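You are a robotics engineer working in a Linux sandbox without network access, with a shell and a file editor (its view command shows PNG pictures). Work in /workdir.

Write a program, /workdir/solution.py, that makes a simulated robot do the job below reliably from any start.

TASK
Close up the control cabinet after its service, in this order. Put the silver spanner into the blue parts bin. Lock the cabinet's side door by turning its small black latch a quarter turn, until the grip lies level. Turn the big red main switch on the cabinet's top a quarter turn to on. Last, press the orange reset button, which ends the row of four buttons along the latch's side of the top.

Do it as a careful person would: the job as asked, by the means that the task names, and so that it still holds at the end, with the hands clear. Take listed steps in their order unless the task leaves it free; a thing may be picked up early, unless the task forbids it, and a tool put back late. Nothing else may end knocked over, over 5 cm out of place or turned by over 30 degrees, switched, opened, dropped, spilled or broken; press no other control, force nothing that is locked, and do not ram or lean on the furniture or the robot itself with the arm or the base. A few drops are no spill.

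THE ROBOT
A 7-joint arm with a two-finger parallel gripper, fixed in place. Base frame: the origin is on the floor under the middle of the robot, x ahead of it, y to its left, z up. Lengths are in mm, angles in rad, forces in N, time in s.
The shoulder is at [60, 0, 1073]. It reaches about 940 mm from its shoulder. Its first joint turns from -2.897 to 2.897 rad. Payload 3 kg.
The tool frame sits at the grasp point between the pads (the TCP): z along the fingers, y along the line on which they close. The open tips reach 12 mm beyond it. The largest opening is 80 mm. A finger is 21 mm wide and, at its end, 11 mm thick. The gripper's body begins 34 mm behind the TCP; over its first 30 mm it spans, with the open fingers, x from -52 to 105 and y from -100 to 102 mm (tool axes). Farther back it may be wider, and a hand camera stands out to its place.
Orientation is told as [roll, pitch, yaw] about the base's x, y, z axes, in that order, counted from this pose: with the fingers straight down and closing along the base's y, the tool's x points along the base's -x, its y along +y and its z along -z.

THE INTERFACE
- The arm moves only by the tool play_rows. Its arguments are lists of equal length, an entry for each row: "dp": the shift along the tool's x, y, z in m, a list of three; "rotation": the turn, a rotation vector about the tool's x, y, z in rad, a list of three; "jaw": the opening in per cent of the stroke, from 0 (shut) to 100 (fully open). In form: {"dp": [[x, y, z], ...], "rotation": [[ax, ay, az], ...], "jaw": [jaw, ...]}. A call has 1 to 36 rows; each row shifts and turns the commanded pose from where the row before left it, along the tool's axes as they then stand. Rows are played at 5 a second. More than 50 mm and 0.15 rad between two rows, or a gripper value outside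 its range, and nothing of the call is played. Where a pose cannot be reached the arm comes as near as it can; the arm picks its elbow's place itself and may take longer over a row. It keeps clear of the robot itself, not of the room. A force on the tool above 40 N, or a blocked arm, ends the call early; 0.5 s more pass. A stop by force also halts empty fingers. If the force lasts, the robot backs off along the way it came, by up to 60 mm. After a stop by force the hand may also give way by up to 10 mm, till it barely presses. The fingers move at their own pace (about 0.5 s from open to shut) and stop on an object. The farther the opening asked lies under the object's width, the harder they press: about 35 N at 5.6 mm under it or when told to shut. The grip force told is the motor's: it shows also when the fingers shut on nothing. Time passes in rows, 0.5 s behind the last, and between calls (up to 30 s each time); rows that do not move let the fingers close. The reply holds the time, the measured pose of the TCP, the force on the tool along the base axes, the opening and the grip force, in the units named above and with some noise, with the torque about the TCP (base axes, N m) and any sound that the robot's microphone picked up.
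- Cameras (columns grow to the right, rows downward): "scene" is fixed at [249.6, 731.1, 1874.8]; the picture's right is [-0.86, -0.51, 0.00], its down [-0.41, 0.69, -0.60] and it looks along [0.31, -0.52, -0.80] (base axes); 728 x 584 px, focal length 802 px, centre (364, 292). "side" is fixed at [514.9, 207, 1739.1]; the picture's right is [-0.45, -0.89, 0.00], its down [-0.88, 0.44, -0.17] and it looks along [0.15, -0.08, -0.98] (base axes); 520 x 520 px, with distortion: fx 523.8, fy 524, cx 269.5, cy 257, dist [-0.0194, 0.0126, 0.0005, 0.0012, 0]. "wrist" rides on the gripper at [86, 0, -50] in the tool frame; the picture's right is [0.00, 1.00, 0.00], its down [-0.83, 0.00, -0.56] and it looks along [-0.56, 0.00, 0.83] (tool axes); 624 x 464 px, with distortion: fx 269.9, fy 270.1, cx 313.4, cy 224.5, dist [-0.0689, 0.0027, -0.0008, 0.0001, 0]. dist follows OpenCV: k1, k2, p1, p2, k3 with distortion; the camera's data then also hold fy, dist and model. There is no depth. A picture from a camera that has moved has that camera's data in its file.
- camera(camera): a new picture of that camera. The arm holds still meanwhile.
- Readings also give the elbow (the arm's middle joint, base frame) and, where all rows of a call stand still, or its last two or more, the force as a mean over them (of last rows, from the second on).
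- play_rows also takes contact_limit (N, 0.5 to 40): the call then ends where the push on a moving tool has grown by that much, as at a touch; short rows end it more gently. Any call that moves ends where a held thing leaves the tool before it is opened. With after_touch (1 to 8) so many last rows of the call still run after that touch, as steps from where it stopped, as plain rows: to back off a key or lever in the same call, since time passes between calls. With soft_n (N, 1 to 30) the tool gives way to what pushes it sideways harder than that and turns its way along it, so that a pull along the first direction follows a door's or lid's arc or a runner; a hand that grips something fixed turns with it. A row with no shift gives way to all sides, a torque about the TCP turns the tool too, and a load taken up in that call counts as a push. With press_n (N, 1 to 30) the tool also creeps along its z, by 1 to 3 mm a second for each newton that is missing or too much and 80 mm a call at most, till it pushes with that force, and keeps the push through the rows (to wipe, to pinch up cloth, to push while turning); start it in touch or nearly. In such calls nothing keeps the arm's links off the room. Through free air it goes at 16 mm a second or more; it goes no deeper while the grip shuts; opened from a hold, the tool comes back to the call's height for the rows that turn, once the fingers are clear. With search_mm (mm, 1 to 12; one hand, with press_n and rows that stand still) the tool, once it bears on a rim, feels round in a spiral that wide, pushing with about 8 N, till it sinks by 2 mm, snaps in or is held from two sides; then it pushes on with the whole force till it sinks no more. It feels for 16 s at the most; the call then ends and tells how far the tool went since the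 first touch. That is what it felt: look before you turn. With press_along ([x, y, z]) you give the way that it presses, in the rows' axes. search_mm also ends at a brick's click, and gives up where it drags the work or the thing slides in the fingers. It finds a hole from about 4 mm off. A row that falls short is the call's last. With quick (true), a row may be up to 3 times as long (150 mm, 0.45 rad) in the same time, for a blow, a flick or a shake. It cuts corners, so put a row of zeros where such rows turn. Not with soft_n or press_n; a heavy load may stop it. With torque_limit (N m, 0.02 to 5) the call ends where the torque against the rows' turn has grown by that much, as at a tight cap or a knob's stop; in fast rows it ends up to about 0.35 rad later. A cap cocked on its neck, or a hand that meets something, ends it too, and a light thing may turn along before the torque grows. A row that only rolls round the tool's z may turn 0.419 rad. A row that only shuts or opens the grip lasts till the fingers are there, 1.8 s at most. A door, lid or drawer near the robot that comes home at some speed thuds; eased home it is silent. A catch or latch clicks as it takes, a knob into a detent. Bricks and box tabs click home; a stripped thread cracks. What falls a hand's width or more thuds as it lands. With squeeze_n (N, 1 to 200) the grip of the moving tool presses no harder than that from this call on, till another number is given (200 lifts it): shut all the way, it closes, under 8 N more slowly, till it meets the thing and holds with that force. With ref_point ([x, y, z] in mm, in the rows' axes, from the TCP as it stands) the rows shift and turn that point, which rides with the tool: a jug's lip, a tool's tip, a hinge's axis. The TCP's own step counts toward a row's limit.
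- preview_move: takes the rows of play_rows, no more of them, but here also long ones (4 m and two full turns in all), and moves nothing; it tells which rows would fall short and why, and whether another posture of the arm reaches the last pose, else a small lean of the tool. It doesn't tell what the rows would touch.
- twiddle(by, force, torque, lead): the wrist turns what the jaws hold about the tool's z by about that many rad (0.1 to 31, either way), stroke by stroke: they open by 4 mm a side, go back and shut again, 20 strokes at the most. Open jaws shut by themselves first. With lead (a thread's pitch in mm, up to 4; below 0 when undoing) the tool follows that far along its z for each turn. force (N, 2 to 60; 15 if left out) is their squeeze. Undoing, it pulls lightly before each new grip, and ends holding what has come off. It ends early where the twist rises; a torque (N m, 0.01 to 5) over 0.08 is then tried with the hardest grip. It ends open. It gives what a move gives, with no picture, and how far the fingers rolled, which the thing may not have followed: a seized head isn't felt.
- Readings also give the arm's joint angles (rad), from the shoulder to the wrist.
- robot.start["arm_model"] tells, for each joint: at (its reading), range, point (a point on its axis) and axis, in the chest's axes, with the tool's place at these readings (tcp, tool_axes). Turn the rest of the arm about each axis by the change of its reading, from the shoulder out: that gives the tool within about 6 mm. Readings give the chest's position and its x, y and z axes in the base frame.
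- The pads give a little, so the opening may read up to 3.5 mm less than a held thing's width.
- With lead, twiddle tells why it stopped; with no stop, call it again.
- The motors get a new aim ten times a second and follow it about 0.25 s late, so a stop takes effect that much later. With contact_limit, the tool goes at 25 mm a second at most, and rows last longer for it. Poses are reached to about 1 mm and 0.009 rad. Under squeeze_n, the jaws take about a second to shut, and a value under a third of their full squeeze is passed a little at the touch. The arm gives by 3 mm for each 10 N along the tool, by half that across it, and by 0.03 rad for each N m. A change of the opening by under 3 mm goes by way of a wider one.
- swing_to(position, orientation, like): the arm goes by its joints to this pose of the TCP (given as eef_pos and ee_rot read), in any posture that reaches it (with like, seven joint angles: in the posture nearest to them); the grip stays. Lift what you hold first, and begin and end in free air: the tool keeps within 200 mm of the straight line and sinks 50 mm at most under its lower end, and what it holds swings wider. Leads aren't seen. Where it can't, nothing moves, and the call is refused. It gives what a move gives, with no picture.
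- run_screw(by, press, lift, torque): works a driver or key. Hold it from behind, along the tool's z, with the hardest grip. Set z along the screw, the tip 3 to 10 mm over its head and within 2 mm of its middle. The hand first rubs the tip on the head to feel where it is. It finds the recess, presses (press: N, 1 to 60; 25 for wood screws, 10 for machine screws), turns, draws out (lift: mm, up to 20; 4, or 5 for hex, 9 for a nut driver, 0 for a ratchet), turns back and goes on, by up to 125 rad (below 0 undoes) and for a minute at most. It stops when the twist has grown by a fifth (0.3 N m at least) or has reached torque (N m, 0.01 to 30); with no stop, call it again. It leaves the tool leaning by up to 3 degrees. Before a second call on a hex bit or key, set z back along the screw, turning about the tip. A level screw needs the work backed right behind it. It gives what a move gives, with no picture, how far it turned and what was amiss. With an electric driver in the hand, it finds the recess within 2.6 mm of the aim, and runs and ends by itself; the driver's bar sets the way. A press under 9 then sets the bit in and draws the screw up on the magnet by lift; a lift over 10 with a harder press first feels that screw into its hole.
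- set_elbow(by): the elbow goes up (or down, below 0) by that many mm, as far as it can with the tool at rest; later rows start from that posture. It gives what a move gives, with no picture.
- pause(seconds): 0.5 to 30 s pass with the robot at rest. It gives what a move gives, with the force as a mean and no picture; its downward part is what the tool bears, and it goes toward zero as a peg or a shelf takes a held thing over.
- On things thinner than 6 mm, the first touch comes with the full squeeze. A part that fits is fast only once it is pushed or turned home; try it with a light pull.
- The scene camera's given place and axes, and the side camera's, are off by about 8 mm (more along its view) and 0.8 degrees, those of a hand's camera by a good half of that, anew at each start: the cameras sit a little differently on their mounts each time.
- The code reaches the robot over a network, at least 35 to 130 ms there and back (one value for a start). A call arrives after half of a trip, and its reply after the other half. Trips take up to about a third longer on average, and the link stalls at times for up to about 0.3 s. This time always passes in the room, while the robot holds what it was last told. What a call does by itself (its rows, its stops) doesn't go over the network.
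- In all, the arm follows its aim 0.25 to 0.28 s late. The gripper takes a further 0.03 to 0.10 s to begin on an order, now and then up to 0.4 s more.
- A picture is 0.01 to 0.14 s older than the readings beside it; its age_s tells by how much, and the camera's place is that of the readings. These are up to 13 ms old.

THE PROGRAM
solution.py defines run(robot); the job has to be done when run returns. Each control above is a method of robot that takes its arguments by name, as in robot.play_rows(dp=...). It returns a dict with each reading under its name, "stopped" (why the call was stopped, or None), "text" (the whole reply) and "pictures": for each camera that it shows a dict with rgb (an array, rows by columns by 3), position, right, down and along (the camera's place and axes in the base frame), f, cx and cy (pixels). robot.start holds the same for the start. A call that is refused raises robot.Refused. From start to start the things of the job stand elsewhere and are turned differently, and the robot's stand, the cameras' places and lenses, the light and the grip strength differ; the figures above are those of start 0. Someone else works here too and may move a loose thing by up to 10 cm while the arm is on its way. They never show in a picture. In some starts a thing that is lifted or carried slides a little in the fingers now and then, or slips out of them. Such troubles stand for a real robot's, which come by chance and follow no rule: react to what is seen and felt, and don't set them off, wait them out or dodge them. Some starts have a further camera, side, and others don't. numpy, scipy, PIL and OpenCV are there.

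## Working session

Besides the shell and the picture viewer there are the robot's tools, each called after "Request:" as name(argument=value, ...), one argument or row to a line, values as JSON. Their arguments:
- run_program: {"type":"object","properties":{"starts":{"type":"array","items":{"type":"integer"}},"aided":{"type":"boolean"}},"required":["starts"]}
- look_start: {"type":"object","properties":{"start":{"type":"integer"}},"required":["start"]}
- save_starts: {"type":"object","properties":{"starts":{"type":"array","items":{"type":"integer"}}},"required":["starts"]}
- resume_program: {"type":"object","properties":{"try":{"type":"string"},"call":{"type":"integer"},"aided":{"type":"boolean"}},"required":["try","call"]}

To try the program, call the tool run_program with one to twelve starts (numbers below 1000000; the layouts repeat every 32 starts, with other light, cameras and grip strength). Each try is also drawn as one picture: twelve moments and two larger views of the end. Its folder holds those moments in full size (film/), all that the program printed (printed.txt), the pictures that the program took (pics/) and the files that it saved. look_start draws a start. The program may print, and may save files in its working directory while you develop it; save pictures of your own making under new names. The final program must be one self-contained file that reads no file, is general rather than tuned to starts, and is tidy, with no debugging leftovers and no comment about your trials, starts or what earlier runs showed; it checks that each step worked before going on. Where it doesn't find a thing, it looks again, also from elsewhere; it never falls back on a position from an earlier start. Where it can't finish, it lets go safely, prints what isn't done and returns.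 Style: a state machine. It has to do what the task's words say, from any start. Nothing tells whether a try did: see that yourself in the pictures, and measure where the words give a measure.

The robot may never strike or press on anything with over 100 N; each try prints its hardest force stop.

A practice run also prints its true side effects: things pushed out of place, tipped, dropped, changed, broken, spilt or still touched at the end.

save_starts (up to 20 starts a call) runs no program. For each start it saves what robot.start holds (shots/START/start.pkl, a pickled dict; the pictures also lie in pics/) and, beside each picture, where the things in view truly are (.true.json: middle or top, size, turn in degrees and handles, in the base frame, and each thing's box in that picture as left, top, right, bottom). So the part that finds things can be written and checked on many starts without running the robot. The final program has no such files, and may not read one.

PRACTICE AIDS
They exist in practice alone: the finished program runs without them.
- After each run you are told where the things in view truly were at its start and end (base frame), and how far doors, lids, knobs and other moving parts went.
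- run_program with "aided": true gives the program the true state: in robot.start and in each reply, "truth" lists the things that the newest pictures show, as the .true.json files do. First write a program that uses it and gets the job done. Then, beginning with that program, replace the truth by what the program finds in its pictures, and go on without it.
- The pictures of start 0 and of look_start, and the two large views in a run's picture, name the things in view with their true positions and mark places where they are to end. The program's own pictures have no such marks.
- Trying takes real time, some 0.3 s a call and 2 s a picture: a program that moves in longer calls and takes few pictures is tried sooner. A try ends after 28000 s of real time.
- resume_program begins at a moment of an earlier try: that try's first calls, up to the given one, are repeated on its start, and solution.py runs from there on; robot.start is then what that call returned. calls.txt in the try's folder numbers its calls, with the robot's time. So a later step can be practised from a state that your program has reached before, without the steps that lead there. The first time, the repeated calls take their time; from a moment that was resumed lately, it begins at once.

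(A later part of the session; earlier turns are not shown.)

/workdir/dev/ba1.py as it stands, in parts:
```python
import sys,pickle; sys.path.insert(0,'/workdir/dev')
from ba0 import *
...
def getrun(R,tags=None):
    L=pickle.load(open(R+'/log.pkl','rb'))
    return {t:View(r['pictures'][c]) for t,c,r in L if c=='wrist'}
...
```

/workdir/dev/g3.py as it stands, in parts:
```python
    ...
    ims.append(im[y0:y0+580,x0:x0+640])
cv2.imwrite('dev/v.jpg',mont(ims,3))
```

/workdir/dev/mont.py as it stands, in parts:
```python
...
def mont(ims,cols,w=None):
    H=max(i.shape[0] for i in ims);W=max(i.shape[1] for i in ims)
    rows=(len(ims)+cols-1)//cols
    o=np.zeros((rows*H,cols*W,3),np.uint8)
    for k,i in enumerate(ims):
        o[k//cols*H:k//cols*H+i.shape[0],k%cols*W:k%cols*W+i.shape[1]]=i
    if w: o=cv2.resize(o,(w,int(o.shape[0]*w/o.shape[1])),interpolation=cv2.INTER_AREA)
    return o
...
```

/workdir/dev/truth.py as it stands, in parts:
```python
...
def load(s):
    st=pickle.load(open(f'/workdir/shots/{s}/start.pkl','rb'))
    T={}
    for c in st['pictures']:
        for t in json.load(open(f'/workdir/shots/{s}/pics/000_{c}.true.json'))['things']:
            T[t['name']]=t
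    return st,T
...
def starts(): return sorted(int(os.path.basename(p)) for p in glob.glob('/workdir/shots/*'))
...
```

Request:
run_program(
  starts=[15,0],
  aided=true,
)

```text
start 15: the program ran to its end; ended at 35 s after 28 calls; force stops 0; side effects: none; picture: runs/010_start15/film.png
truly, at the start (base frame, mm): spanner middle [615.0, 499.0, 734.0], turned 51.0 degrees; parts bin middle [570.0, 700.0, 792.0], turned -90.0 degrees; cabinet latch middle [416.0, 288.0, 602.0], turned to 0.0 degrees (shut 0.0, open 90.0); main switch middle [566.0, 315.0, 753.0], turned to 0.0 degrees (shut 0.0, open 90.0); reset button middle [472.0, 278.0, 743.0], slid to -0.0 (shut 0.0, open 4.0); belt stop button middle [472.0, 322.0, 738.0], slid to -0.0 (shut 0.0, open 4.0); belt back button middle [472.0, 372.0, 738.0], slid to -0.0 (shut 0.0, open 4.0)
truly, at the end (base frame, mm): spanner middle [615.0, 499.0, 734.0], turned 51.0 degrees; parts bin middle [570.0, 700.0, 792.0], turned -90.0 degrees; cabinet latch middle [416.0, 286.0, 600.0], turned to 90.0 degrees (shut 0.0, open 90.0); main switch middle [566.0, 315.0, 753.0], turned to 0.0 degrees (shut 0.0, open 90.0); reset button middle [472.0, 278.0, 743.0], slid to -0.0 (shut 0.0, open 4.0); belt back button middle [472.0, 372.0, 738.0], slid to -0.0 (shut 0.0, open 4.0); belt stop button middle [472.0, 322.0, 738.0], slid to -0.0 (shut 0.0, open 4.0); belt start button middle [472.0, 422.0, 738.0], slid to -0.0 (shut 0.0, open 4.0); lift down button middle [662.0, 372.0, 738.0], slid to -0.0 (shut 0.0, open 4.0); vacuum off button middle [662.0, 322.0, 738.0], slid to -0.0 (shut 0.0, open 4.0); lift up button middle [662.0, 422.0, 738.0], slid to -0.0 (shut 0.0, open 4.0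); vacuum on button middle [662.0, 278.0, 743.0], slid to -0.0 (shut 0.0, open 4.0); control pendant middle [561.0, 188.0, 602.0], turned 0.0 degrees
truly, parts that move: cabinet latch turns from 0 (shut) to 90 (open) degrees: 0 at the start, 0 to 90 on the way, 90 at the end; main switch turns from 0 (shut) to 90 (open) degrees: 0 at the start, 0 to 0 on the way, 0 at the end; reset button slides from 0 (shut) to 4 (open) mm: -0 at the start, -0 to -0 on the way, -0 at the end; belt stop button slides from 0 (shut) to 4 (open) mm: -0 at the start, -0 to -0 on the way, -0 at the end; belt back button slides from 0 (shut) to 4 (open) mm: -0 at the start, -0 to -0 on the way, -0 at the end; belt start button slides from 0 (shut) to 4 (open) mm: -0 at the start, -0 to -0 on the way, -0 at the end; lift down button slides from 0 (shut) to 4 (open) mm: -0 at the start, -0 to -0 on the way, -0 at the end; vacuum off button slides from 0 (shut) to 4 (open) mm: -0 at the start, -0 to -0 on the way, -0 at the end
1.5 -0.4] 0.0025 stop None F [0.1, 0.7, 0.2] T [0.03, -0.02, 0.03] open 36.6 q [1.26, 1.32, 0.01, 1.84, -1.46, 1.58, 0.01] t 7.7
   latch 0.0
move [394. 288. 600.] err [-0.7  0.3  0.3] 0.0068 stop None F [-1.4, 0.0, 1.3] T [0.02, -0.03, 0.04] open 36.6 q [1.23, 1.32, -0.03, 1.84, -1.5, 1.55, 0.02] t 10.0
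   latch -0.0
grip 0 16.3 14.3 [0.4, 4.7, 0.5] None
   latch 0.2
move [393.6 290.2 600.3] err [-1.1  0.1 -0.2] 0.0061 stop None F [-4.3, 1.3, 1.9] T [-0.06, -0.01, 0.24] open 16.3 q [1.24, 1.31, -0.03, 1.85, -1.49, 1.54, 0.27] t 13.7
move [392.5 290.3 600.1] err [-1.   0.2 -0.4] 0.009 stop None F [-5.4, 0.7, 2.3] T [-0.04, 0.08, 0.18] open 15.8 q [1.24, 1.31, -0.03, 1.84, -1.48, 1.54, 0.53] t 15.3
move [391.5 290.5 599.7] err [-0.7  0.1 -0.4] 0.0087 stop None F [-4.8, 2.4, -0.1] T [-0.06, -0.01, 0.19] open 14.4 q [1.24, 1.32, -0.03, 1.85, -1.49, 1.54, 0.81] t 17.5
   latch 43.0
move [390.8 290.6 599.3] err [-0.3  0.5  0.1] 0.0072 stop None F [-7.1, 3.2, 0.3] T [-0.08, -0.05, 0.25] open 13.4 q [1.25, 1.32, -0.03, 1.84, -1.48, 1.54, 1.06] t 19.3
move [390.5 291.1 599.4] err [ 0.1  0.2 -0.1] 0.0073 stop None F [-6.3, 3.2, 2.2] T [-0.08, -0.16, 0.13] open 11.8 q [1.25, 1.32, -0.04, 1.84, -1.48, 1.54, 1.33] t 20.9
move [390.6 291.3 599.3] err [0.3 0.  0.3] 0.0061 stop None F [-6.7, 4.4, 2.5] T [-0.08, -0.18, 0.03] open 10.1 q [1.26, 1.32, -0.04, 1.84, -1.48, 1.53, 1.49] t 22.3
   latch 84.4
move [390.9 291.3 599.6] err [0.2 0.  0.2] 0.0062 stop None F [-6.8, 2.4, 1.9] T [-0.09, -0.09, -0.04] open 10.1 q [1.26, 1.31, -0.04, 1.84, -1.47, 1.52, 1.58] t 23.8
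   latch 90.0
move [391.1 291.3 599.8] err [0.1 0.  0.4] 0.0086 stop None F [-4.8, 4.1, 1.2] T [-0.35, 0.05, -0.03] open 11.6 q [1.26, 1.31, -0.04, 1.85, -1.48, 1.52, 1.66] t 25.7
move [391.2 291.3 600.2] err [ 0.1 -0.2  0. ] 0.002 stop None F [-6.4, 2.0, 1.9] T [-0.42, 0.06, 0.14] open 13.8 q [1.26, 1.32, -0.05, 1.84, -1.47, 1.52, 1.76] t 27.5
   latch 90.0
grip 45 35.8 0.1 [-0.5, -0.7, -0.2] None
   latch 90.0
move [366.6 300.2 600. ] err [ 3.4 -1.3 -0.4] 0.005 stop None F [-0.8, 0.3, 0.5] T [0.02, 0.0, -0.02] open 35.8 q [1.28, 1.32, -0.02, 1.84, -1.44, 1.56, 1.59] t 30.6
   latch 90.0
move [366.6 370.2 600. ] err [ 0.1 -1.3  0.8] 0.0065 stop None F [0.0, 0.5, -0.2] T [0.01, 0.0, 0.02] open 35.8 q [1.32, 1.36, 0.0, 1.65, -1.4, 1.6, 1.45] t 32.0
move [366.6 370.2 930. ] err [ 0.9 -1.5  0.1] 0.0053 stop None F [-0.2, 0.2, 0.3] T [0.01, 0.0, -0.01] open 35.8 q [1.31, 0.41, 0.02, 2.31, -1.42, 1.64, 1.16] t 34.7

start 0: the program ran to its end; ended at 32 s after 28 calls; force stops 0; side effects: none; picture: runs/010_start0/film.png
truly, at the start (base frame, mm): spanner middle [819.0, 150.0, 734.0], turned 117.0 degrees; parts bin middle [915.0, 245.0, 792.0], turned -135.0 degrees; cabinet latch middle [498.0, 122.0, 602.0], turned to 0.0 degrees (shut 0.0, open 90.0); main switch middle [623.0, 35.0, 753.0], turned to 0.0 degrees (shut 0.0, open 90.0); reset button middle [530.0, 75.0, 743.0], slid to -0.0 (shut 0.0, open 4.0); belt stop button middle [561.0, 106.0, 738.0], slid to -0.0 (shut 0.0, open 4.0); vacuum on button middle [665.0, -59.0, 743.0], slid to -0.0 (shut 0.0, open 4.0)
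truly, at the end (base frame, mm): spanner middle [819.0, 150.0, 734.0], turned 117.0 degrees; parts bin middle [915.0, 245.0, 792.0], turned -135.0 degrees; cabinet latch middle [496.0, 121.0, 600.0], turned to 90.0 degrees (shut 0.0, open 90.0); main switch middle [623.0, 35.0, 753.0], turned to 0.0 degrees (shut 0.0, open 90.0); reset button middle [530.0, 75.0, 743.0], slid to -0.0 (shut 0.0, open 4.0); belt back button middle [597.0, 142.0, 738.0], slid to -0.0 (shut 0.0, open 4.0); belt stop button middle [561.0, 106.0, 738.0], slid to -0.0 (shut 0.0, open 4.0); belt start button middle [632.0, 177.0, 738.0], slid to -0.0 (shut 0.0, open 4.0); lift down button middle [731.0, 7.0, 738.0], slid to -0.0 (shut 0.0, open 4.0); vacuum off button middle [696.0, -28.0, 738.0], slid to -0.0 (shut 0.0, open 4.0); lift up button middle [766.0, 43.0, 738.0], slid to -0.0 (shut 0.0, open 4.0); vacuum on button middle [665.0, -59.0, 743.0], slid to -0.0 (shut 0.0, open 4.0); control pendant middle [529.0, -52.0, 602.0], turned -45.0 degrees
truly, parts that move: cabinet latch turns from 0 (shut) to 90 (open) degrees: 0 at the start, 0 to 90 on the way, 90 at the end; main switch turns from 0 (shut) to 90 (open) degrees: 0 at the start, 0 to 0 on the way, 0 at the end; reset button slides from 0 (shut) to 4 (open) mm: -0 at the start, -0 to -0 on the way, -0 at the end; belt stop button slides from 0 (shut) to 4 (open) mm: -0 at the start, -0 to -0 on the way, -0 at the end; vacuum on button slides from 0 (shut) to 4 (open) mm: -0 at the start, -0 to -0 on the way, -0 at the end; belt back button slides from 0 (shut) to 4 (open) mm: -0 at the start, -0 to -0 on the way, -0 at the end; belt start button slides from 0 (shut) to 4 (open) mm: -0 at the start, -0 to -0 on the way,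 -0 at the end; lift down button slides from 0 (shut) to 4 (open) mm: -0 at the start, -0 to -0 on the way, -0 at the end
.6, 0.02] t 6.5
move [461.1 158.2 600. ] err [0.9 0.1 0. ] 0.004 stop None F [-1.1, 0.4, -0.1] T [0.0, 0.02, 0.0] open 36.0 q [0.83, 1.31, 0.03, 1.85, -1.51, 1.6, 0.03] t 7.5
   latch 0.0
move [482.3 136.9 600. ] err [-1.  -0.4 -0.1] 0.0071 stop None F [0.4, 0.1, -0.1] T [0.0, -0.02, 0.01] open 36.0 q [0.8, 1.31, -0.0, 1.86, -1.55, 1.56, 0.02] t 9.5
   latch 0.0
grip 0 10.1 21.1 [1.6, 3.4, 0.6] None
   latch -0.0
move [482.2 137.4 600. ] err [0. 0. 0.] 0.002 stop None F [0.9, 2.9, 0.2] T [0.0, -0.02, -0.02] open 10.1 q [0.81, 1.31, -0.01, 1.86, -1.55, 1.56, 0.29] t 13.5
move [482.2 137.4 600. ] err [0. 0. 0.] 0.0029 stop None F [1.3, 2.8, 0.8] T [-0.03, 0.01, -0.03] open 10.0 q [0.81, 1.31, -0.01, 1.86, -1.55, 1.56, 0.55] t 15.0
move [482.2 137.4 600. ] err [0. 0. 0.] 0.0035 stop None F [1.3, 3.5, 0.1] T [0.07, 0.16, -0.04] open 10.0 q [0.82, 1.31, -0.02, 1.86, -1.54, 1.56, 0.82] t 16.6
   latch 45.0
move [482.2 137.4 600. ] err [0. 0. 0.] 0.0049 stop None F [2.4, 3.7, 0.0] T [-0.06, -0.08, -0.09] open 10.1 q [0.8, 1.31, -0.0, 1.86, -1.55, 1.57, 1.08] t 18.7
move [482.2 137.4 600. ] err [0. 0. 0.] 0.0062 stop None F [1.4, 3.2, 0.3] T [-0.02, 0.03, -0.05] open 10.1 q [0.81, 1.31, -0.01, 1.86, -1.55, 1.56, 1.33] t 20.3
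move [482.2 137.4 600. ] err [ 0.  -0.1  0. ] 0.004 stop None F [1.8, 3.7, -0.8] T [-0.09, -0.07, -0.06] open 10.1 q [0.81, 1.31, -0.01, 1.86, -1.55, 1.56, 1.52] t 21.6
   latch 85.2
move [482.2 137.3 600. ] err [0. 0. 0.] 0.0036 stop None F [0.7, 3.5, -0.1] T [-0.01, 0.14, -0.04] open 10.1 q [0.82, 1.31, -0.01, 1.86, -1.55, 1.56, 1.6] t 22.8
   latch 90.0
move [482.2 137.3 600. ] err [-0.2 -0.2  0. ] 0.0125 stop None F [1.1, 4.6, 0.2] T [-0.33, 0.2, -0.03] open 11.7 q [0.82, 1.31, -0.01, 1.86, -1.55, 1.56, 1.68] t 24.5
move [482.  137.1 600. ] err [-0.3 -0.4  0. ] 0.0057 stop None F [-0.9, 1.8, 0.1] T [-0.35, 0.4, 0.08] open 13.5 q [0.82, 1.31, -0.02, 1.86, -1.54, 1.56, 1.77] t 26.2
   latch 90.0
grip 45 35.6 0.1 [0.3, -1.5, 0.6] None
   latch 90.0
move [461.1 158.2 600. ] err [ 0.  -1.   0.3] 0.0045 stop None F [0.2, -0.4, 0.4] T [-0.01, 0.0, 0.02] open 35.6 q [0.85, 1.31, 0.02, 1.86, -1.5, 1.59, 1.6] t 28.6
   latch 90.0
move [510.6 207.7 600. ] err [0.2 0.8 0.7] 0.0038 stop None F [0.2, 0.5, 0.0] T [0.05, 0.03, 0.01] open 35.6 q [0.85, 1.36, 0.01, 1.66, -1.5, 1.59, 1.45] t 29.8
move [510.6 207.7 930. ] err [-0.9  1.5 -0.2] 0.0055 stop None F [0.0, 0.0, 0.0] T [0.0, -0.02, 0.03] open 35.6 q [0.84, 0.41, 0.03, 2.31, -1.5, 1.61, 1.16] t 32.4
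```

```bash
cd /workdir; cat > dev/t.py <<'E'
import sys,pickle; sys.path.insert(0,'/workdir/dev')
from ba1 import *; from mont import mont
ims=[]
for r in ('010_start15','010_start0'):
    B=getrun('runs/'+r)
    for k in ('pre','shut','t90','back'):
        im=B[k].rgb[...,::-1].copy(); cv2.putText(im,k,(10,30),0,1,(0,255,255),2); ims.append(im)
cv2.imwrite('dev/v.jpg',mont(ims,4,2000))
E
python dev/t.py; grep -h TEXT runs/010*/printed.txt; python - <<'E'
import sys; sys.path.insert(0,'/workdir/dev')
from truth import *
print({(k,str(v.get('size'))) for s in starts() for k,v in load(s)[1].items()})
st,T=load(0); print(T['parts bin'],T['spanner'])
print(np.array([load(s)[0]['eef_pos']+load(s)[0]['ee_rot']+[load(s)[0]['opening']] for s in range(12)]))
E
```

```text
{('lift down button', 'None'), ('belt back button', 'None'), ('pendant power button', 'None'), ('lift up button', 'None'), ('main switch', 'None'), ('belt start button', 'None'), ('belt stop button', 'None'), ('reset button', 'None'), ('vacuum off button', 'None'), ('vacuum on button', 'None'), ('cabinet latch', 'None'), ('spanner', '[174.0, 30.0, 9.0]'), ('parts bin', '[150.0, 235.0, 125.0]')}
{'name': 'parts bin', 'centre': [915.0, 245.0, 792.0], 'size': [150.0, 235.0, 125.0], 'yaw': -135.0, 'tilt': 0, 'foot_top_z': [730.0, 855.0], 'handles': [[834.0, 326.0, 795.0]], 'box': [85, 85, 213, 240]} {'name': 'spanner', 'centre': [819.0, 150.0, 734.0], 'size': [174.0, 30.0, 9.0], 'yaw': 117.0, 'tilt': 1, 'foot_top_z': [728.0, 739.0], 'handles': [[820.0, 150.0, 734.0]], 'box': [194, 162, 253, 233]}
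[[ 4.6340e+02 -3.1100e+01  1.1366e+03  0.0000e+00  0.0000e+00  0.0000e+00
   8.0100e+01]
 [ 2.9510e+02  3.8510e+02  1.1587e+03  0.0000e+00  0.0000e+00  0.0000e+00
   8.0100e+01]
 [ 3.9300e+02  1.3330e+02  1.0947e+03  0.0000e+00  0.0000e+00  0.0000e+00
   8.0100e+01]
 [ 3.6660e+02  3.1780e+02  1.1228e+03  0.0000e+00  0.0000e+00  0.0000e+00
   7.9700e+01]
 [ 4.3430e+02  2.6140e+02  1.1667e+03  0.0000e+00  2.0000e-03  0.0000e+00
   7.9900e+01]
 [-1.2200e+01  4.5090e+02  1.1386e+03  0.0000e+00  0.0000e+00  0.0000e+00
   8.0000e+01]
 [ 4.6460e+02  1.4530e+02  1.1290e+03  0.0000e+00  0.0000e+00  0.0000e+00
   8.0100e+01]
 [ 5.0720e+02 -9.6700e+01  1.1142e+03  0.0000e+00  0.0000e+00  0.0000e+00
   7.9800e+01]
 [ 3.7500e+02 -4.7500e+01  1.0933e+03  0.0000e+00  0.0000e+00  0.0000e+00
   8.0000e+01]
 [ 3.9770e+02  2.5200e+02  1.0940e+03  0.0000e+00  0.0000e+00  0.0000e+00
   8.0000e+01]
 [ 4.0200e+02  8.2800e+01  1.1675e+03  0.0000e+00  0.0000e+00  0.0000e+00
   7.9800e+01]
 [ 4.0310e+02  7.8500e+01  1.1243e+03  0.0000e+00  0.0000e+00  0.0000e+00
   8.0000e+01]]
```

View /workdir/dev/v.jpg

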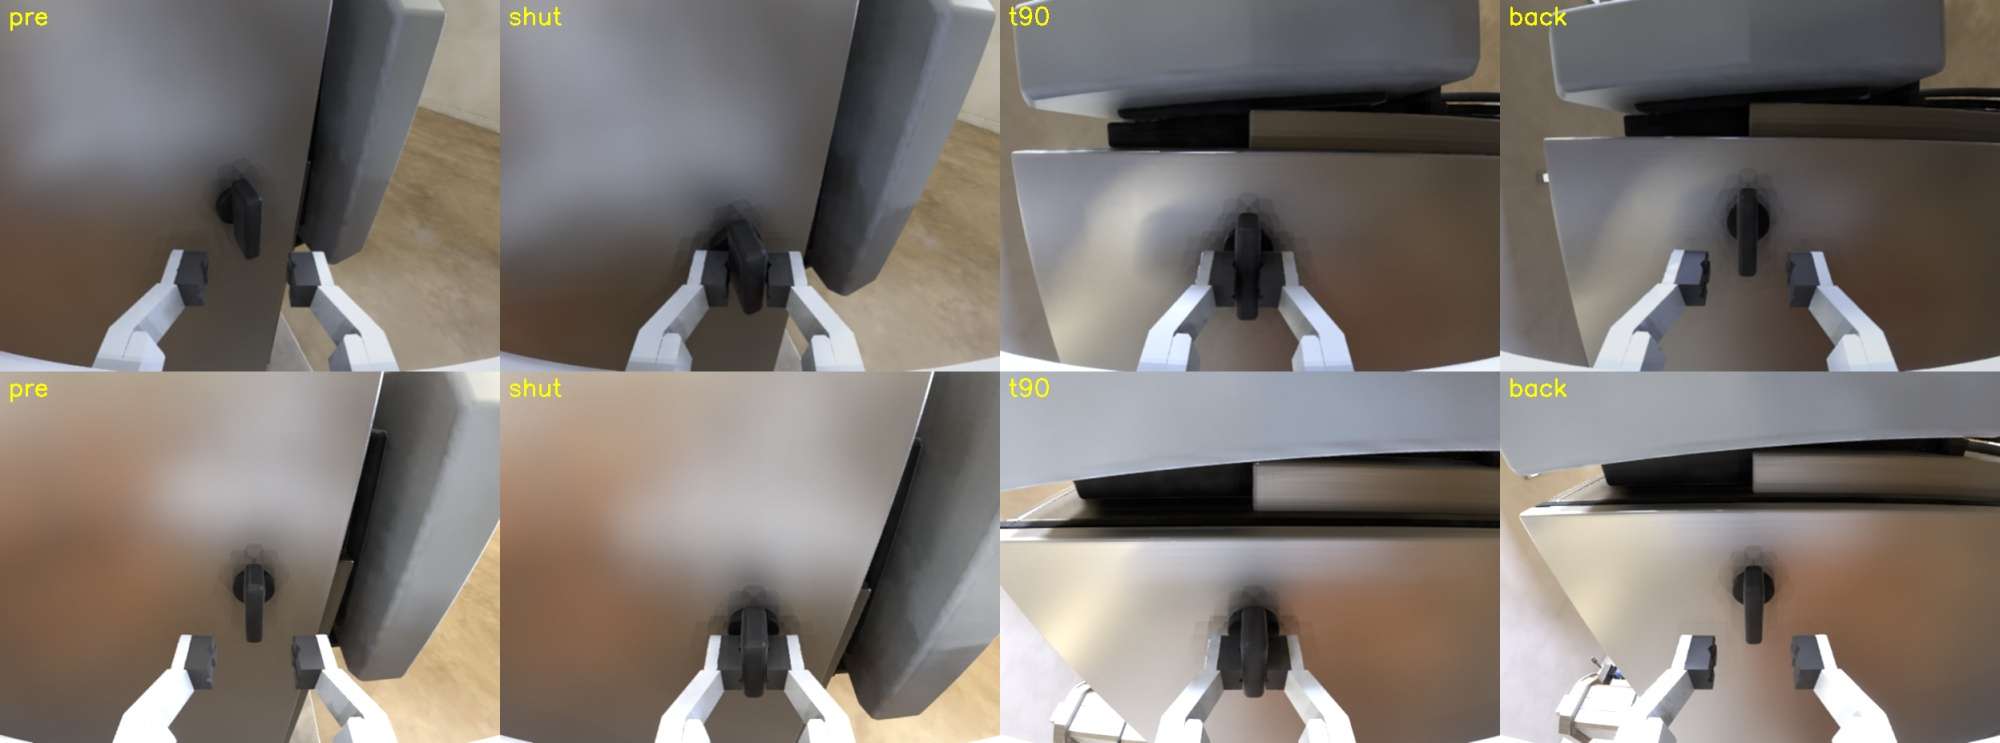

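```bash
mkdir -p /workdir/src; cd /workdir; cat > src/a_head.py <<'E'
"""Close up the control cabinet: stow the spanner, lock the door, switch on, press reset.

Lengths are in mm and poses are 4 x 4 matrices. Once the cabinet is found, all work is
done in the cabinet frame: origin on the top under the main switch, x across the top away
from the latch's door, y along the rows of buttons toward the free end of the top, z up.
"""
import itertools
import warnings
from collections import Counter, namedtuple
from enum import Enum, auto

import cv2
import numpy as np
from scipy.optimize import least_squares
from scipy.spatial.transform import Rotation

# ---------------------------------------------------------------- shapes of the things

LAMPS = [(colour, side * 95, y) for side in (-1, 1)
         for colour, y in (("red", 8), ("yellow", 58), ("green", 108))]
LAMP_HEIGHT, LAMP_RADIUS = 9.5, 14
LABELS = [(side * 59.1, y, 19.05, 13.5) for side in (-1, 1) for y in (-35.9, 8.2, 58.3, 108.4)]
LABELS.append((0, -53.9, 36.1, 7))


class Unfinished(Exception):
    """The job cannot be carried on; the message says why."""


# ---------------------------------------------------------------- geometry

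def shift(x=0.0, y=0.0, z=0.0):
    pose = np.eye(4)
    pose[:3, 3] = x, y, z
    return pose


def spin(vector):
    pose = np.eye(4)
    pose[:3, :3] = Rotation.from_rotvec(vector).as_matrix()
    return pose


def turn(axis, degrees):
    return spin(np.eye(3)["xyz".index(axis)] * np.radians(degrees))


def flat(x, y, yaw):
    """A place on the top, turned by yaw degrees."""
    return shift(x, y) @ turn("z", yaw)


FINGERS_DOWN = np.diag([-1.0, 1.0, -1.0, 1.0])


def hand_pose(x, y, z, yaw, lean=0):
    """Fingers down and leaning toward yaw, with the hand camera behind them."""
    return shift(x, y, z) @ turn("z", yaw) @ turn("y", -lean) @ FINGERS_DOWN


def apply(pose, points):
    return np.asarray(points, float) @ pose[:3, :3].T + pose[:3, 3]


def difference(a, b):
    """Shift (outer axes) and rotation vector (axes of a) that lead from pose a to pose b."""
    return b[:3, 3] - a[:3, 3], Rotation.from_matrix(a[:3, :3].T @ b[:3, :3]).as_rotvec()


def between(a, b, step, angle):
    """Evenly spaced poses after a, up to and including b."""
    move, rotation = difference(a, b)
    count = int(max(1, np.ceil(np.linalg.norm(move) / step), np.ceil(np.linalg.norm(rotation) / angle)))
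    return [shift(*move * k / count) @ a @ spin(rotation * k / count) for k in range(1, count + 1)]


def grid(*axes):
    return np.stack(np.meshgrid(*axes, indexing="ij"), -1)


E
cat > src/b_arm.py <<'E'
# ---------------------------------------------------------------- the arm

class Kinematics:
    """The arm's model, for many sets of joint angles at once (base frame)."""

    def __init__(self, start):
        model, chest = start["arm_model"], np.array(start["chest position"])
        self.rest, self.limits = np.array(model["at"]), np.array(model["range"])
        self.points, self.axes = np.array(model["point"]) + chest, np.array(model["axis"])
        self.axes /= np.linalg.norm(self.axes, axis=1)[:, None]
        self.tool = shift(*np.array(model["tcp"]) + chest)
        self.tool[:3, :3] = np.transpose(model["tool_axes"])
        self.shoulder = self.points[1]

    def forward(self, joints):
        """The tool's poses, and a point on each joint's axis with its direction."""
        pose, points, axes = np.tile(np.eye(4), (len(joints), 1, 1)), [], []
        for i, (point, axis) in enumerate(zip(self.points, self.axes)):
            points.append(pose[:, :3, :3] @ point + pose[:, :3, 3])
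            axes.append(pose[:, :3, :3] @ axis)
            angle, cross = (joints[:, i] - self.rest[i])[:, None, None], np.cross(np.eye(3), axis)
            pose[:, :3, :3] = pose[:, :3, :3] @ (
                np.eye(3) + np.sin(angle) * cross + (1 - np.cos(angle)) * (cross @ cross))
            pose[:, :3, 3] = points[-1] - pose[:, :3, :3] @ point
        return pose @ self.tool, np.stack(points, 1), np.stack(axes, 1)

    def inverse(self, goals, seeds, rounds=40):
        """Joint angles for the goals, and whether they reach them with room at the joints' ends."""
        joints = np.array(seeds, float)
        low, high = self.limits[:, 0] + 0.2, self.limits[:, 1] - 0.2
        low[3] = 0.75
        for _ in range(rounds):
            pose, points, axes = self.forward(joints)
            twist = Rotation.from_matrix(goals[..., :3, :3] @ pose[:, :3, :3].transpose(0, 2, 1))
            error = np.hstack([(goals[..., :3, 3] - pose[:, :3, 3]) / 300, twist.as_rotvec()])
            jacobian = np.concatenate([np.cross(axes, pose[:, None, :3, 3] - points) / 300, axes], 2)
            damping = np.eye(6) * (1e-4 + 0.05 * (error ** 2).sum(1))[:, None, None]
            change = jacobian @ np.linalg.solve(jacobian.transpose(0, 2, 1) @ jacobian + damping, error[..., None])
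            joints = joints + change[..., 0]
            inside = ((joints > low) & (joints < high)).all(1)
            joints = np.clip(joints, low, high)
        return joints, inside & (np.linalg.norm(error, axis=1) < 0.003)

    def overhand(self, goals):
        """Elbow-up postures for goals with the fingers more or less down."""
        goals = np.reshape(goals, (-1, 4, 4))
        wrist = goals[:, :3, 3] - WRIST_BEHIND_TCP * goals[:, :3, 2] - self.shoulder
        seeds = np.tile([0, 0.4, 0, 1.9, 0, 0.8, 0], (len(goals), 1))
        seeds[:, 0] = np.arctan2(wrist[:, 1], wrist[:, 0])
        roll = seeds[:, 0] - np.arctan2(-goals[:, 0, 1], goals[:, 1, 1])
        middle = self.limits[6].mean()
        seeds[:, 6] = (roll - middle + np.pi) % (2 * np.pi) - np.pi + middle
        return self.inverse(goals, seeds)

    def balls(self, joints):
        """Centres and radii of balls that cover the forearm and the wrist."""
        pose, points, axes = self.forward(joints)
        wrist, along, side = points[:, 4], axes[:, 4], axes[:, 5]
        balls = [(wrist + side * s - along * a, r) for s, a, r in (
            (0, 0, 52), (40, 0, 52), (75, 0, 52), (80, 60, 42), (75, 120, 40), (45, 180, 45), (0, 260, 60))]
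        balls += [(pose[:, :3, 3] - pose[:, :3, 2] * back, 45) for back in (160, 207, 245)]
        return np.stack([centre for centre, _ in balls], 1), np.array([r for _, r in balls])


WRIST_BEHIND_TCP = 207


class Arm:
    """Moves the tool through poses given in the working frame."""

    def __init__(self, robot):
        self.robot, self.reading = robot, robot.start
        self.model = Kinematics(robot.start)
        self.frame = np.eye(4)
        self.jaw = 100
        self.heard = ""

    @property
    def pose(self):
        pose = shift(*self.reading["eef_pos"])
        pose[:3, :3] = Rotation.from_euler("xyz", self.reading["ee_rot"]).as_matrix()
        return np.linalg.inv(self.frame) @ pose @ FINGERS_DOWN

    @property
    def joints(self):
        return np.array(self.reading["joint angles"])

    @property
    def opening(self):
        return self.reading["opening"]

    def note(self, reading):
        self.reading = reading
        self.heard += " ".join(line for line in reading["text"].split("\n") if line.startswith("heard"))
        return not reading["stopped"] and "out of reach" not in reading["text"]

    def rows(self, poses):
        steps = [np.linalg.inv(a) @ b for a, b in zip([self.pose] + poses, poses)]
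        return ([(step[:3, 3] / 1000).tolist() for step in steps],
                [Rotation.from_matrix(step[:3, :3]).as_rotvec().tolist() for step in steps])

    def follow(self, poses, **options):
        """Plays the poses as rows and comes to rest. False if the arm was stopped or fell short."""
        dp, rotation = self.rows(poses + poses[-1:])
        for i in range(0, len(dp), 36):
            part = slice(i, i + 36)
            if not self.note(self.robot.play_rows(dp=dp[part], rotation=rotation[part],
                                                  jaw=[self.jaw] * len(dp[part]), **options)):
                return False
        return True

    def move(self, goal, step=35, angle=0.12, **options):
        return self.follow(between(self.pose, goal, step, angle), **options)

    def settle(self, goal, **options):
        """Moves to the goal and takes out what error is left."""
        if not self.move(goal, **options):
            return False
        return np.linalg.norm(difference(self.pose, goal)[0]) < 0.7 or self.move(goal, **options)

    def grip(self, opening, **options):
        self.jaw = opening / 0.8
        still = [[0, 0, 0]] * 2
        self.note(self.robot.play_rows(dp=still, rotation=still, jaw=[self.jaw] * 2, **options))

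    def posture(self, goal):
        """An elbow-up posture for the goal, or None."""
        joints, reached = self.model.overhand(self.frame @ goal)
        return joints[0] if reached[0] else None

    def swing(self, goal, joints):
        """Goes by the joints to the goal, in the given posture."""
        pose = self.frame @ goal @ FINGERS_DOWN
        with warnings.catch_warnings():
            warnings.simplefilter("ignore")
            angles = Rotation.from_matrix(pose[:3, :3]).as_euler("xyz")
        try:
            reply = self.robot.swing_to(position=pose[:3, 3].tolist(), orientation=angles.tolist(),
                                        like=joints.tolist())
        except self.robot.Refused:
            return False
        return self.note(reply) and self.move(goal)


E
cat > src/c_see.py <<'E'
# ---------------------------------------------------------------- pictures

class View:
    """One picture, with its camera placed in the working frame."""

    def __init__(self, name, picture):
        self.name, self.rgb = name, np.ascontiguousarray(picture["rgb"])
        self.lens = np.array([[picture["f"], 0, picture["cx"]],
                              [0, picture.get("fy", picture["f"]), picture["cy"]], [0, 0, 1]], float)
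        self.dist = np.array(picture.get("dist", np.zeros(5)), float)
        left, _, right = np.linalg.svd(np.column_stack([picture["right"], picture["down"], picture["along"]]))
        self.given = shift(*picture["position"])
        self.given[:3, :3] = left @ right
        self.pose = self.given
        self.grey = self.rgb.astype(np.float32).mean(2)

    def place(self, frame, mount):
        """Puts the camera into a frame, corrected by its mount's shift (mm) and turn (mrad)."""
        self.pose = np.linalg.inv(frame) @ self.given @ shift(*mount[:3]) @ spin(mount[3:] / 1000)

    def project(self, points):
        local = (np.asarray(points, float) - self.pose[:3, 3]) @ self.pose[:3, :3]
        depth = np.maximum(local[..., 2], 1e-6)
        x, y = np.clip(local[..., 0] / depth, -3, 3), np.clip(local[..., 1] / depth, -3, 3)
        k1, k2, p1, p2, k3 = self.dist
        r2 = np.minimum(x * x + y * y, 3.5)
        gain = 1 + r2 * (k1 + r2 * (k2 + r2 * k3))
        bent = np.stack([x * gain + 2 * p1 * x * y + p2 * (r2 + 2 * x * x),
                         y * gain + p1 * (r2 + 2 * y * y) + 2 * p2 * x * y], -1)
        return bent * self.lens.diagonal()[:2] + self.lens[:2, 2]

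    def rays(self, pixels):
        ideal = cv2.undistortPointsIter(np.reshape(pixels, (-1, 1, 2)).astype(float), self.lens, self.dist,
                                        None, None, (3, 30, 1e-9))[:, 0]
        return np.column_stack([ideal, np.ones(len(ideal))]) @ self.pose[:3, :3].T


def sample(image, pixels):
    """The image's values at any array of pixel positions; zero outside the picture."""
    pixels = np.asarray(pixels, np.float32)
    table = pixels.reshape(len(pixels), -1, 2)
    return cv2.remap(image, table, None, cv2.INTER_LINEAR).reshape(pixels.shape[:-1])


def find_edges(view, image, points, tangents, outward, reach, least):
    """Looks across model edges for the strongest outward rise of the image, within reach pixels.

    Returns which edges were found, where they lie in the picture, and their normals there."""
    pixels = view.project(points)
    along = view.project(points + tangents) - pixels
    along /= np.linalg.norm(along, axis=1)[:, None] + 1e-9
    normals = along[:, ::-1] * [1, -1]
    normals *= np.sign(((view.project(points + outward) - pixels) * normals).sum(1))[:, None]
    steps = np.arange(-reach - 1, reach + 1.01, 0.25)
    strip = (pixels[:, None, None] + normals[:, None, None] * steps[:, None, None]
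             + along[:, None, None] * np.arange(-2, 3)[:, None])
    profile = sample(image, strip).mean(2)
    rise = profile[:, 8:] - profile[:, :-8]
    best, rows = rise[:, 1:-1].argmax(1) + 1, np.arange(len(points))
    before, peak, after = (rise[rows, best + k] for k in (-1, 0, 1))
    offset = steps[4 + best] + 0.25 * np.clip((before - after) / (2 * (before - 2 * peak + after) - 1e-6), -1, 1)
    border = reach + 4
    inside = ((pixels > border) & (pixels < np.array(image.shape[::-1]) - border)).all(1)
    found = inside & (peak > least) & (peak >= before) & (peak >= after)
    return found, pixels + normals * offset[:, None], normals


# ---------------------------------------------------------------- finding the cabinet

def colour_spots(view):
    """Centres and areas of compact green, yellow and red spots."""
    hsv = cv2.cvtColor(cv2.GaussianBlur(view.rgb, (0, 0), 0.7), cv2.COLOR_RGB2HSV_FULL).astype(np.float32)
    hue, saturation, value = hsv[..., 0] * 360 / 256, hsv[..., 1] / 255, hsv[..., 2] / 255
    hues = {"green": (hue > 135) & (hue < 195), "yellow": (hue > 28) & (hue < 64), "red": (hue > 330) | (hue < 10)}
    spots = {}
    for colour, levels in (("green", (0.25, 0.45)), ("yellow", (0.4, 0.55, 0.7)), ("red", (0.3, 0.5))):
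        rows = []
        for level in levels:
            mask = hues[colour] & (saturation > level) & (value > 0.25)
            _, _, stats, centres = cv2.connectedComponentsWithStats(mask.astype(np.uint8))
            for (_, _, width, height, area), centre in zip(stats[1:], centres[1:]):
                compact = 25 < area < 12000 and area > 0.55 * width * height and 0.3 < width / height < 3.3
                if compact and all(np.hypot(*centre - row[:2]) > 3 for row in rows):
                    rows.append((*centre, area))
        spots[colour] = np.reshape(rows, (-1, 3))
    return spots


def spot_cabinet(view):
    """Finds the pattern of coloured buttons in one picture.

    Returns the cabinet's pose in the view's frame and the matched (button, pixel) pairs, or None."""
    seen = {}
    for colour, spots in colour_spots(view).items():
        if len(spots):
            rays = view.rays(spots[:, :2])
            down = rays[:, 2] < -0.25
            # Where each ray is at unit depth under the camera, and the depth at which a button looks that big.
            depth = -rays[:, 2] * view.lens[0, 0] * LAMP_RADIUS * np.sqrt(np.pi / spots[:, 2])
            seen[colour] = ((rays[:, 0] + 1j * rays[:, 1]) / -rays[:, 2])[down], depth[down], spots[down, :2]
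    lamps = [(colour, complex(x, y)) for colour, x, y in LAMPS if colour in seen and len(seen[colour][0])]
    best, best_score = None, 0
    for (colour_a, a), (colour_b, b) in itertools.combinations(lamps, 2):
        if a.real == b.real:
            continue
        at_a, at_b = (part.ravel() for part in np.meshgrid(seen[colour_a][0], seen[colour_b][0]))
        scale = (at_b - at_a + 1e-9) / (b - a)
        origin = at_a - scale * a
        misses, nearest = [], []
        for colour, lamp in lamps:
            places, depth, _ = seen[colour]
            miss = abs((origin + scale * lamp)[:, None] - places) / abs(scale)[:, None]
            miss[abs(np.log(depth * abs(scale)[:, None])) > 0.6] = np.inf
            misses.append(miss.min(1))
            nearest.append(miss.argmin(1))
        scores = np.clip(1 - (np.array(misses) / 9) ** 2, 0, 1)
        i = scores.sum(0).argmax()
        if scores[:, i].sum() > best_score:
            best_score = scores[:, i].sum()
            best = [(lamp, seen[colour][0][k[i]], seen[colour][2][k[i]])
                    for (colour, lamp), k, score in zip(lamps, nearest, scores[:, i]) if score > 0]
    if best_score < 4.2:
        return None
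    scale, origin = np.polyfit([lamp for lamp, _, _ in best], [place for _, place, _ in best], 1)
    centre = view.pose[:3, 3] + np.array([origin.real, origin.imag, -1]) / abs(scale) - [0, 0, LAMP_HEIGHT]
    pairs = [((lamp.real, lamp.imag, LAMP_HEIGHT), pixel) for lamp, _, pixel in best]
    return shift(*centre) @ turn("z", np.angle(scale, deg=True)), pairs


def label_edges():
    points, outward = [], []
    for (x, y, half_x, half_y), side, part in itertools.product(LABELS, (-1, 1), (-0.5, 0.5)):
        points += [(x + side * half_x, y + part * half_y, 0), (x + part * half_x, y + side * half_y, 0)]
        outward += [(side, 0, 0), (0, side, 0)]
    return np.array(points, float), np.cross([0, 0, 1.0], outward), np.array(outward, float)


def calibrate(views, rough):
    """Fits the cabinet's pose and the cameras' mounts to the buttons, then to the labels' edges.

    Returns the pose and the mounts by camera name, or None if too little of the panel fits."""
    names = sorted({view.name for view in views})
    spread = np.concatenate([[40, 40, 40, 5]] + [[5, 5, 5, 9, 9, 9] if name == "wrist" else [9, 9, 14, 15, 15, 15]
                                                 for name in names])

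    def place(x):
        frame = rough @ shift(*x[:3]) @ turn("z", x[3])
        mounts = dict(zip(names, x[4:].reshape(-1, 6)))
        for view in views:
            view.place(frame, mounts[view.name])
        return frame, mounts

    def solve(x, misfit, noise):
        def residuals(x):
            place(x)
            return np.concatenate(misfit() + [x / spread * noise * 0.5])
        fit = least_squares(residuals, x, loss="soft_l1", f_scale=noise, x_scale=spread)
        place(fit.x)
        return fit.x

    sightings = [(view, *map(np.array, zip(*found[1]))) for view in views if (found := spot_cabinet(view))]
    if sum(view.name == "wrist" for view, _, _ in sightings) < 2:
        return None
    x = solve(np.zeros(len(spread)), lambda: [(v.project(at) - px).ravel() for v, at, px in sightings], 1.0)
    points, tangents, outward = label_edges()

    def label_misfit():
        return [((view.project(points) - at) * normals).sum(1)[found] for view, (found, at, normals) in zip(views, edges)]

    for reach in (4, 2, 1.5):
        edges = [find_edges(view, view.grey, points, tangents, outward, reach, 15) for view in views]
        x = solve(x, label_misfit, 0.2)
    good = Counter(view.name for view, misfit in zip(views, label_misfit()) if (abs(misfit) < 0.6).sum() >= 24)
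    frame, mounts = place(x)
    return (frame, {name: mounts[name] for name in good}) if good["wrist"] >= 3 else None


E
cat > dev/t_coarse.py <<'E'
import sys; sys.path.insert(0,'/workdir/dev')
from truth import *
exec(''.join(open(f'/workdir/src/{n}.py').read() for n in('a_head','b_arm','c_see')))
import time
for s in starts():
    st,T=load(s); o,a,_=frame(T); F=shift(*o,730)@turn('z',np.degrees(a)); out=[]
    for n,p in st['pictures'].items():
        t=time.time(); r=spot_cabinet(View(n,p))
        if r: d=difference(F,r[0]); out.append('%s n%d %s %.1f'%(n,len(r[1]),d[0].round(),np.degrees(d[1][2])))
        else: out.append(n+' --')
    print(s,' | '.join(out))
E
python dev/t_coarse.py
```

```text
0 scene n6 [ -9.  11. -20.] 0.4 | wrist n6 [8. 1. 3.] 0.2 | side n6 [ 4.  5. -8.] -0.1
1 scene n5 [-11.  -2.  -4.] -2.1 | wrist n6 [ 1.  1. -5.] -0.1 | side n6 [6. 2. 8.] -0.1
2 scene n6 [-5.  5. -0.] -1.0 | wrist n5 [ -1.  -4. -13.] 0.1 | side n6 [ 1. 13. -4.] 0.2
3 scene n6 [-4.  8. 24.] 0.2 | wrist -- | side n6 [  2.  -2. -21.] 0.2
4 scene -- | wrist n6 [-2. -2. -0.] -0.4 | side n6 [ 4. -3. -6.] 0.1
5 scene n6 [ -0. -18. -11.] 0.3 | wrist -- | side n6 [11.  2.  3.] -0.2
6 scene -- | wrist n6 [-1. -5. -6.] -0.3 | side n6 [-7. -1.  9.] -0.2
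7 scene n6 [ -4. -13. -11.] 0.2 | wrist n6 [-8. -2. -6.] -0.2 | side n6 [  4.  -7. -10.] -0.0
8 scene n6 [-6.  6.  4.] 0.1 | wrist n6 [ -2.   3. -19.] -0.5 | side n5 [ -2.   2. -10.] -0.0
9 scene n6 [-11.  -1.   3.] -1.2 | wrist -- | side n6 [-3. -2. -3.] -0.4
10 scene n6 [-0.  3.  6.] 0.6 | wrist -- | side n6 [ -5.  -4. -11.] -0.1
11 scene n6 [-6. -3.  2.] -0.4 | wrist n5 [  4.  -0. -18.] 0.0 | side n6 [ -1.   2. -17.] -0.3
12 scene -- | wrist n6 [-9.  5. -0.] -0.2 | side n6 [ 4.  1. -7.] -0.4
13 scene n6 [-22.   2.   2.] -1.3 | wrist n6 [-2. -8. -6.] 0.1 | side n6 [ 7. -3. -5.] -0.3
14 scene -- | wrist n6 [-5. -0.  2.] -0.2 | side n6 [12.  1. -7.] -0.5
15 scene n6 [-4.  5. 17.] -0.2 | wrist n6 [ 1. -1. -9.] -0.8 | side n6 [11.  4. -2.] 0.1
16 scene n6 [2. 0. 8.] -0.2 | wrist n6 [  8.   1. -11.] -0.5 | side n6 [-1.  5. -6.] 0.1
17 scene n6 [-23.   2. -28.] -1.5 | wrist n6 [-8. -6. -8.] 0.1 | side n6 [12.  0. -1.] 0.5
18 scene n6 [-4.  4. -9.] 0.3 | wrist -- | side n6 [-10.   2.  -1.] 0.2
19 scene n6 [-25. -13. -25.] -1.6 | wrist n6 [-8. -2.  0.] 0.2 | side n6 [-1.  7. -5.] 0.4
20 scene n6 [  1.   2. -15.] 0.4 | wrist n5 [-11.  -1.   1.] 0.0 | side n6 [-8.  1. -8.] 0.3
21 scene -- | wrist n6 [  4.  -2. -10.] -0.2 | side n6 [ 3. -6.  2.] -0.4
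22 scene n6 [-11.   5.   5.] -0.3 | wrist n6 [-6. -1.  0.] -0.2 | side n6 [  9. -16.   7.] 0.2
23 scene n6 [-2. 16. -4.] 0.1 | wrist n6 [-3. -7. -5.] 0.6 | side n6 [ -0.  -4. -18.] 0.3
24 scene n6 [ -1. -12. -17.] 0.6 | wrist -- | side --
25 scene -- | wrist n6 [-9.  2. -8.] 0.1 | side n6 [ 3.  5. -5.] 0.6
26 scene n6 [-7.  9.  9.] -0.6 | wrist n6 [-9. -6.  7.] 0.3 | side n6 [ 8. 15. -5.] 0.2
27 scene n6 [ -7. -13.  25.] -1.1 | wrist -- | side n6 [-1.  4. -4.] 0.1
28 scene n6 [-13. -19.   5.] -0.6 | wrist -- | side n6 [  7.   5. -15.] 0.2
29 scene -- | wrist n6 [5. 1. 3.] 0.0 | side n6 [ -1.  12. -10.] 0.1
30 scene n5 [10.  8.  1.] -0.3 | wrist -- | side n6 [ -2.   2. -13.] -0.4
31 scene n6 [17.  6. -6.] 1.4 | wrist n5 [ 6.  4. -9.] 0.3 | side n6 [-3. -5.  2.] -0.1
32 scene n6 [ 7. -8. -1.] -0.2 | wrist n6 [ 6. -1.  6.] 0.0 | side n6 [ 3. -7. -4.] 0.2
33 scene n6 [  4. -18.  -1.] -0.3 | wrist n5 [-1. -7. -9.] -0.7 | side n6 [-2.  3. -8.] 0.1
41 scene n6 [-14.  -1.   6.] 0.2 | wrist -- | side n6 [-8. 12.  5.] 0.4
42 scene n6 [ -9. -10.  -4.] -0.4 | wrist n5 [ -1.  -2. -10.] -0.7 | side n6 [ 2. -3. -5.] 0.5
49 scene n6 [ 12.  18. -14.] -1.3 | wrist n6 [-8. -6. -9.] -0.1 | side n6 [-8.  5. -5.] 0.1
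50 scene n6 [ 5. -8. -6.] -0.2 | wrist -- | side n6 [-1. -4. -2.] 0.2
73 scene n6 [-4.  3. 10.] 1.0 | wrist n6 [-5.  8. 15.] -0.3 | side n6 [ -2.   3. -10.] 0.1
105 scene n6 [  9.  -9. -19.] 0.5 | wrist n6 [ 5.  2. -7.] -0.1 | side n6 [12.  9. -7.] 0.4
```

```bash
cd /workdir; cat > dev/e6.py <<'E'
import pickle
SURVEY = [(0, 20, 250, 100, 0), (-30, 40, 215, 45, -20), (-70, 100, 230, -10, 5), (-10, 110, 220, 60, 20),
          (-110, 290, 310, 25, 15), (-10, 230, 350, 85, 10)]
def run(robot):
    arm=Arm(robot); log=[]
    for n in('wrist','scene'):
        r=spot_cabinet(View(n,robot.start['pictures'][n]))
        if r: arm.frame=r[0]; break
    for k,s in enumerate(SURVEY):
        goal=hand_pose(*s); home=apply(np.linalg.inv(arm.frame),arm.model.shoulder)-goal[:3,3]; home[2]=0; home/=np.linalg.norm(home)
        for pull in range(0,300,20):
            g=shift(*home*pull)@goal; q=arm.posture(g)
            if q is not None: break
        ok=arm.swing(g,q); r=robot.camera(camera='wrist'); log.append((r['pictures']['wrist'],r['truth'],arm.reading))
        if pull or not ok: print(k,pull,ok)
        if k==0:
            f=spot_cabinet(View('wrist',r['pictures']['wrist']))
            if f: arm.frame=f[0]
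    pickle.dump((robot.start,log),open('log.pkl','wb'))
E
cat src/a_head.py src/b_arm.py src/c_see.py dev/e6.py > solution.py
```

```text
(no output)
```

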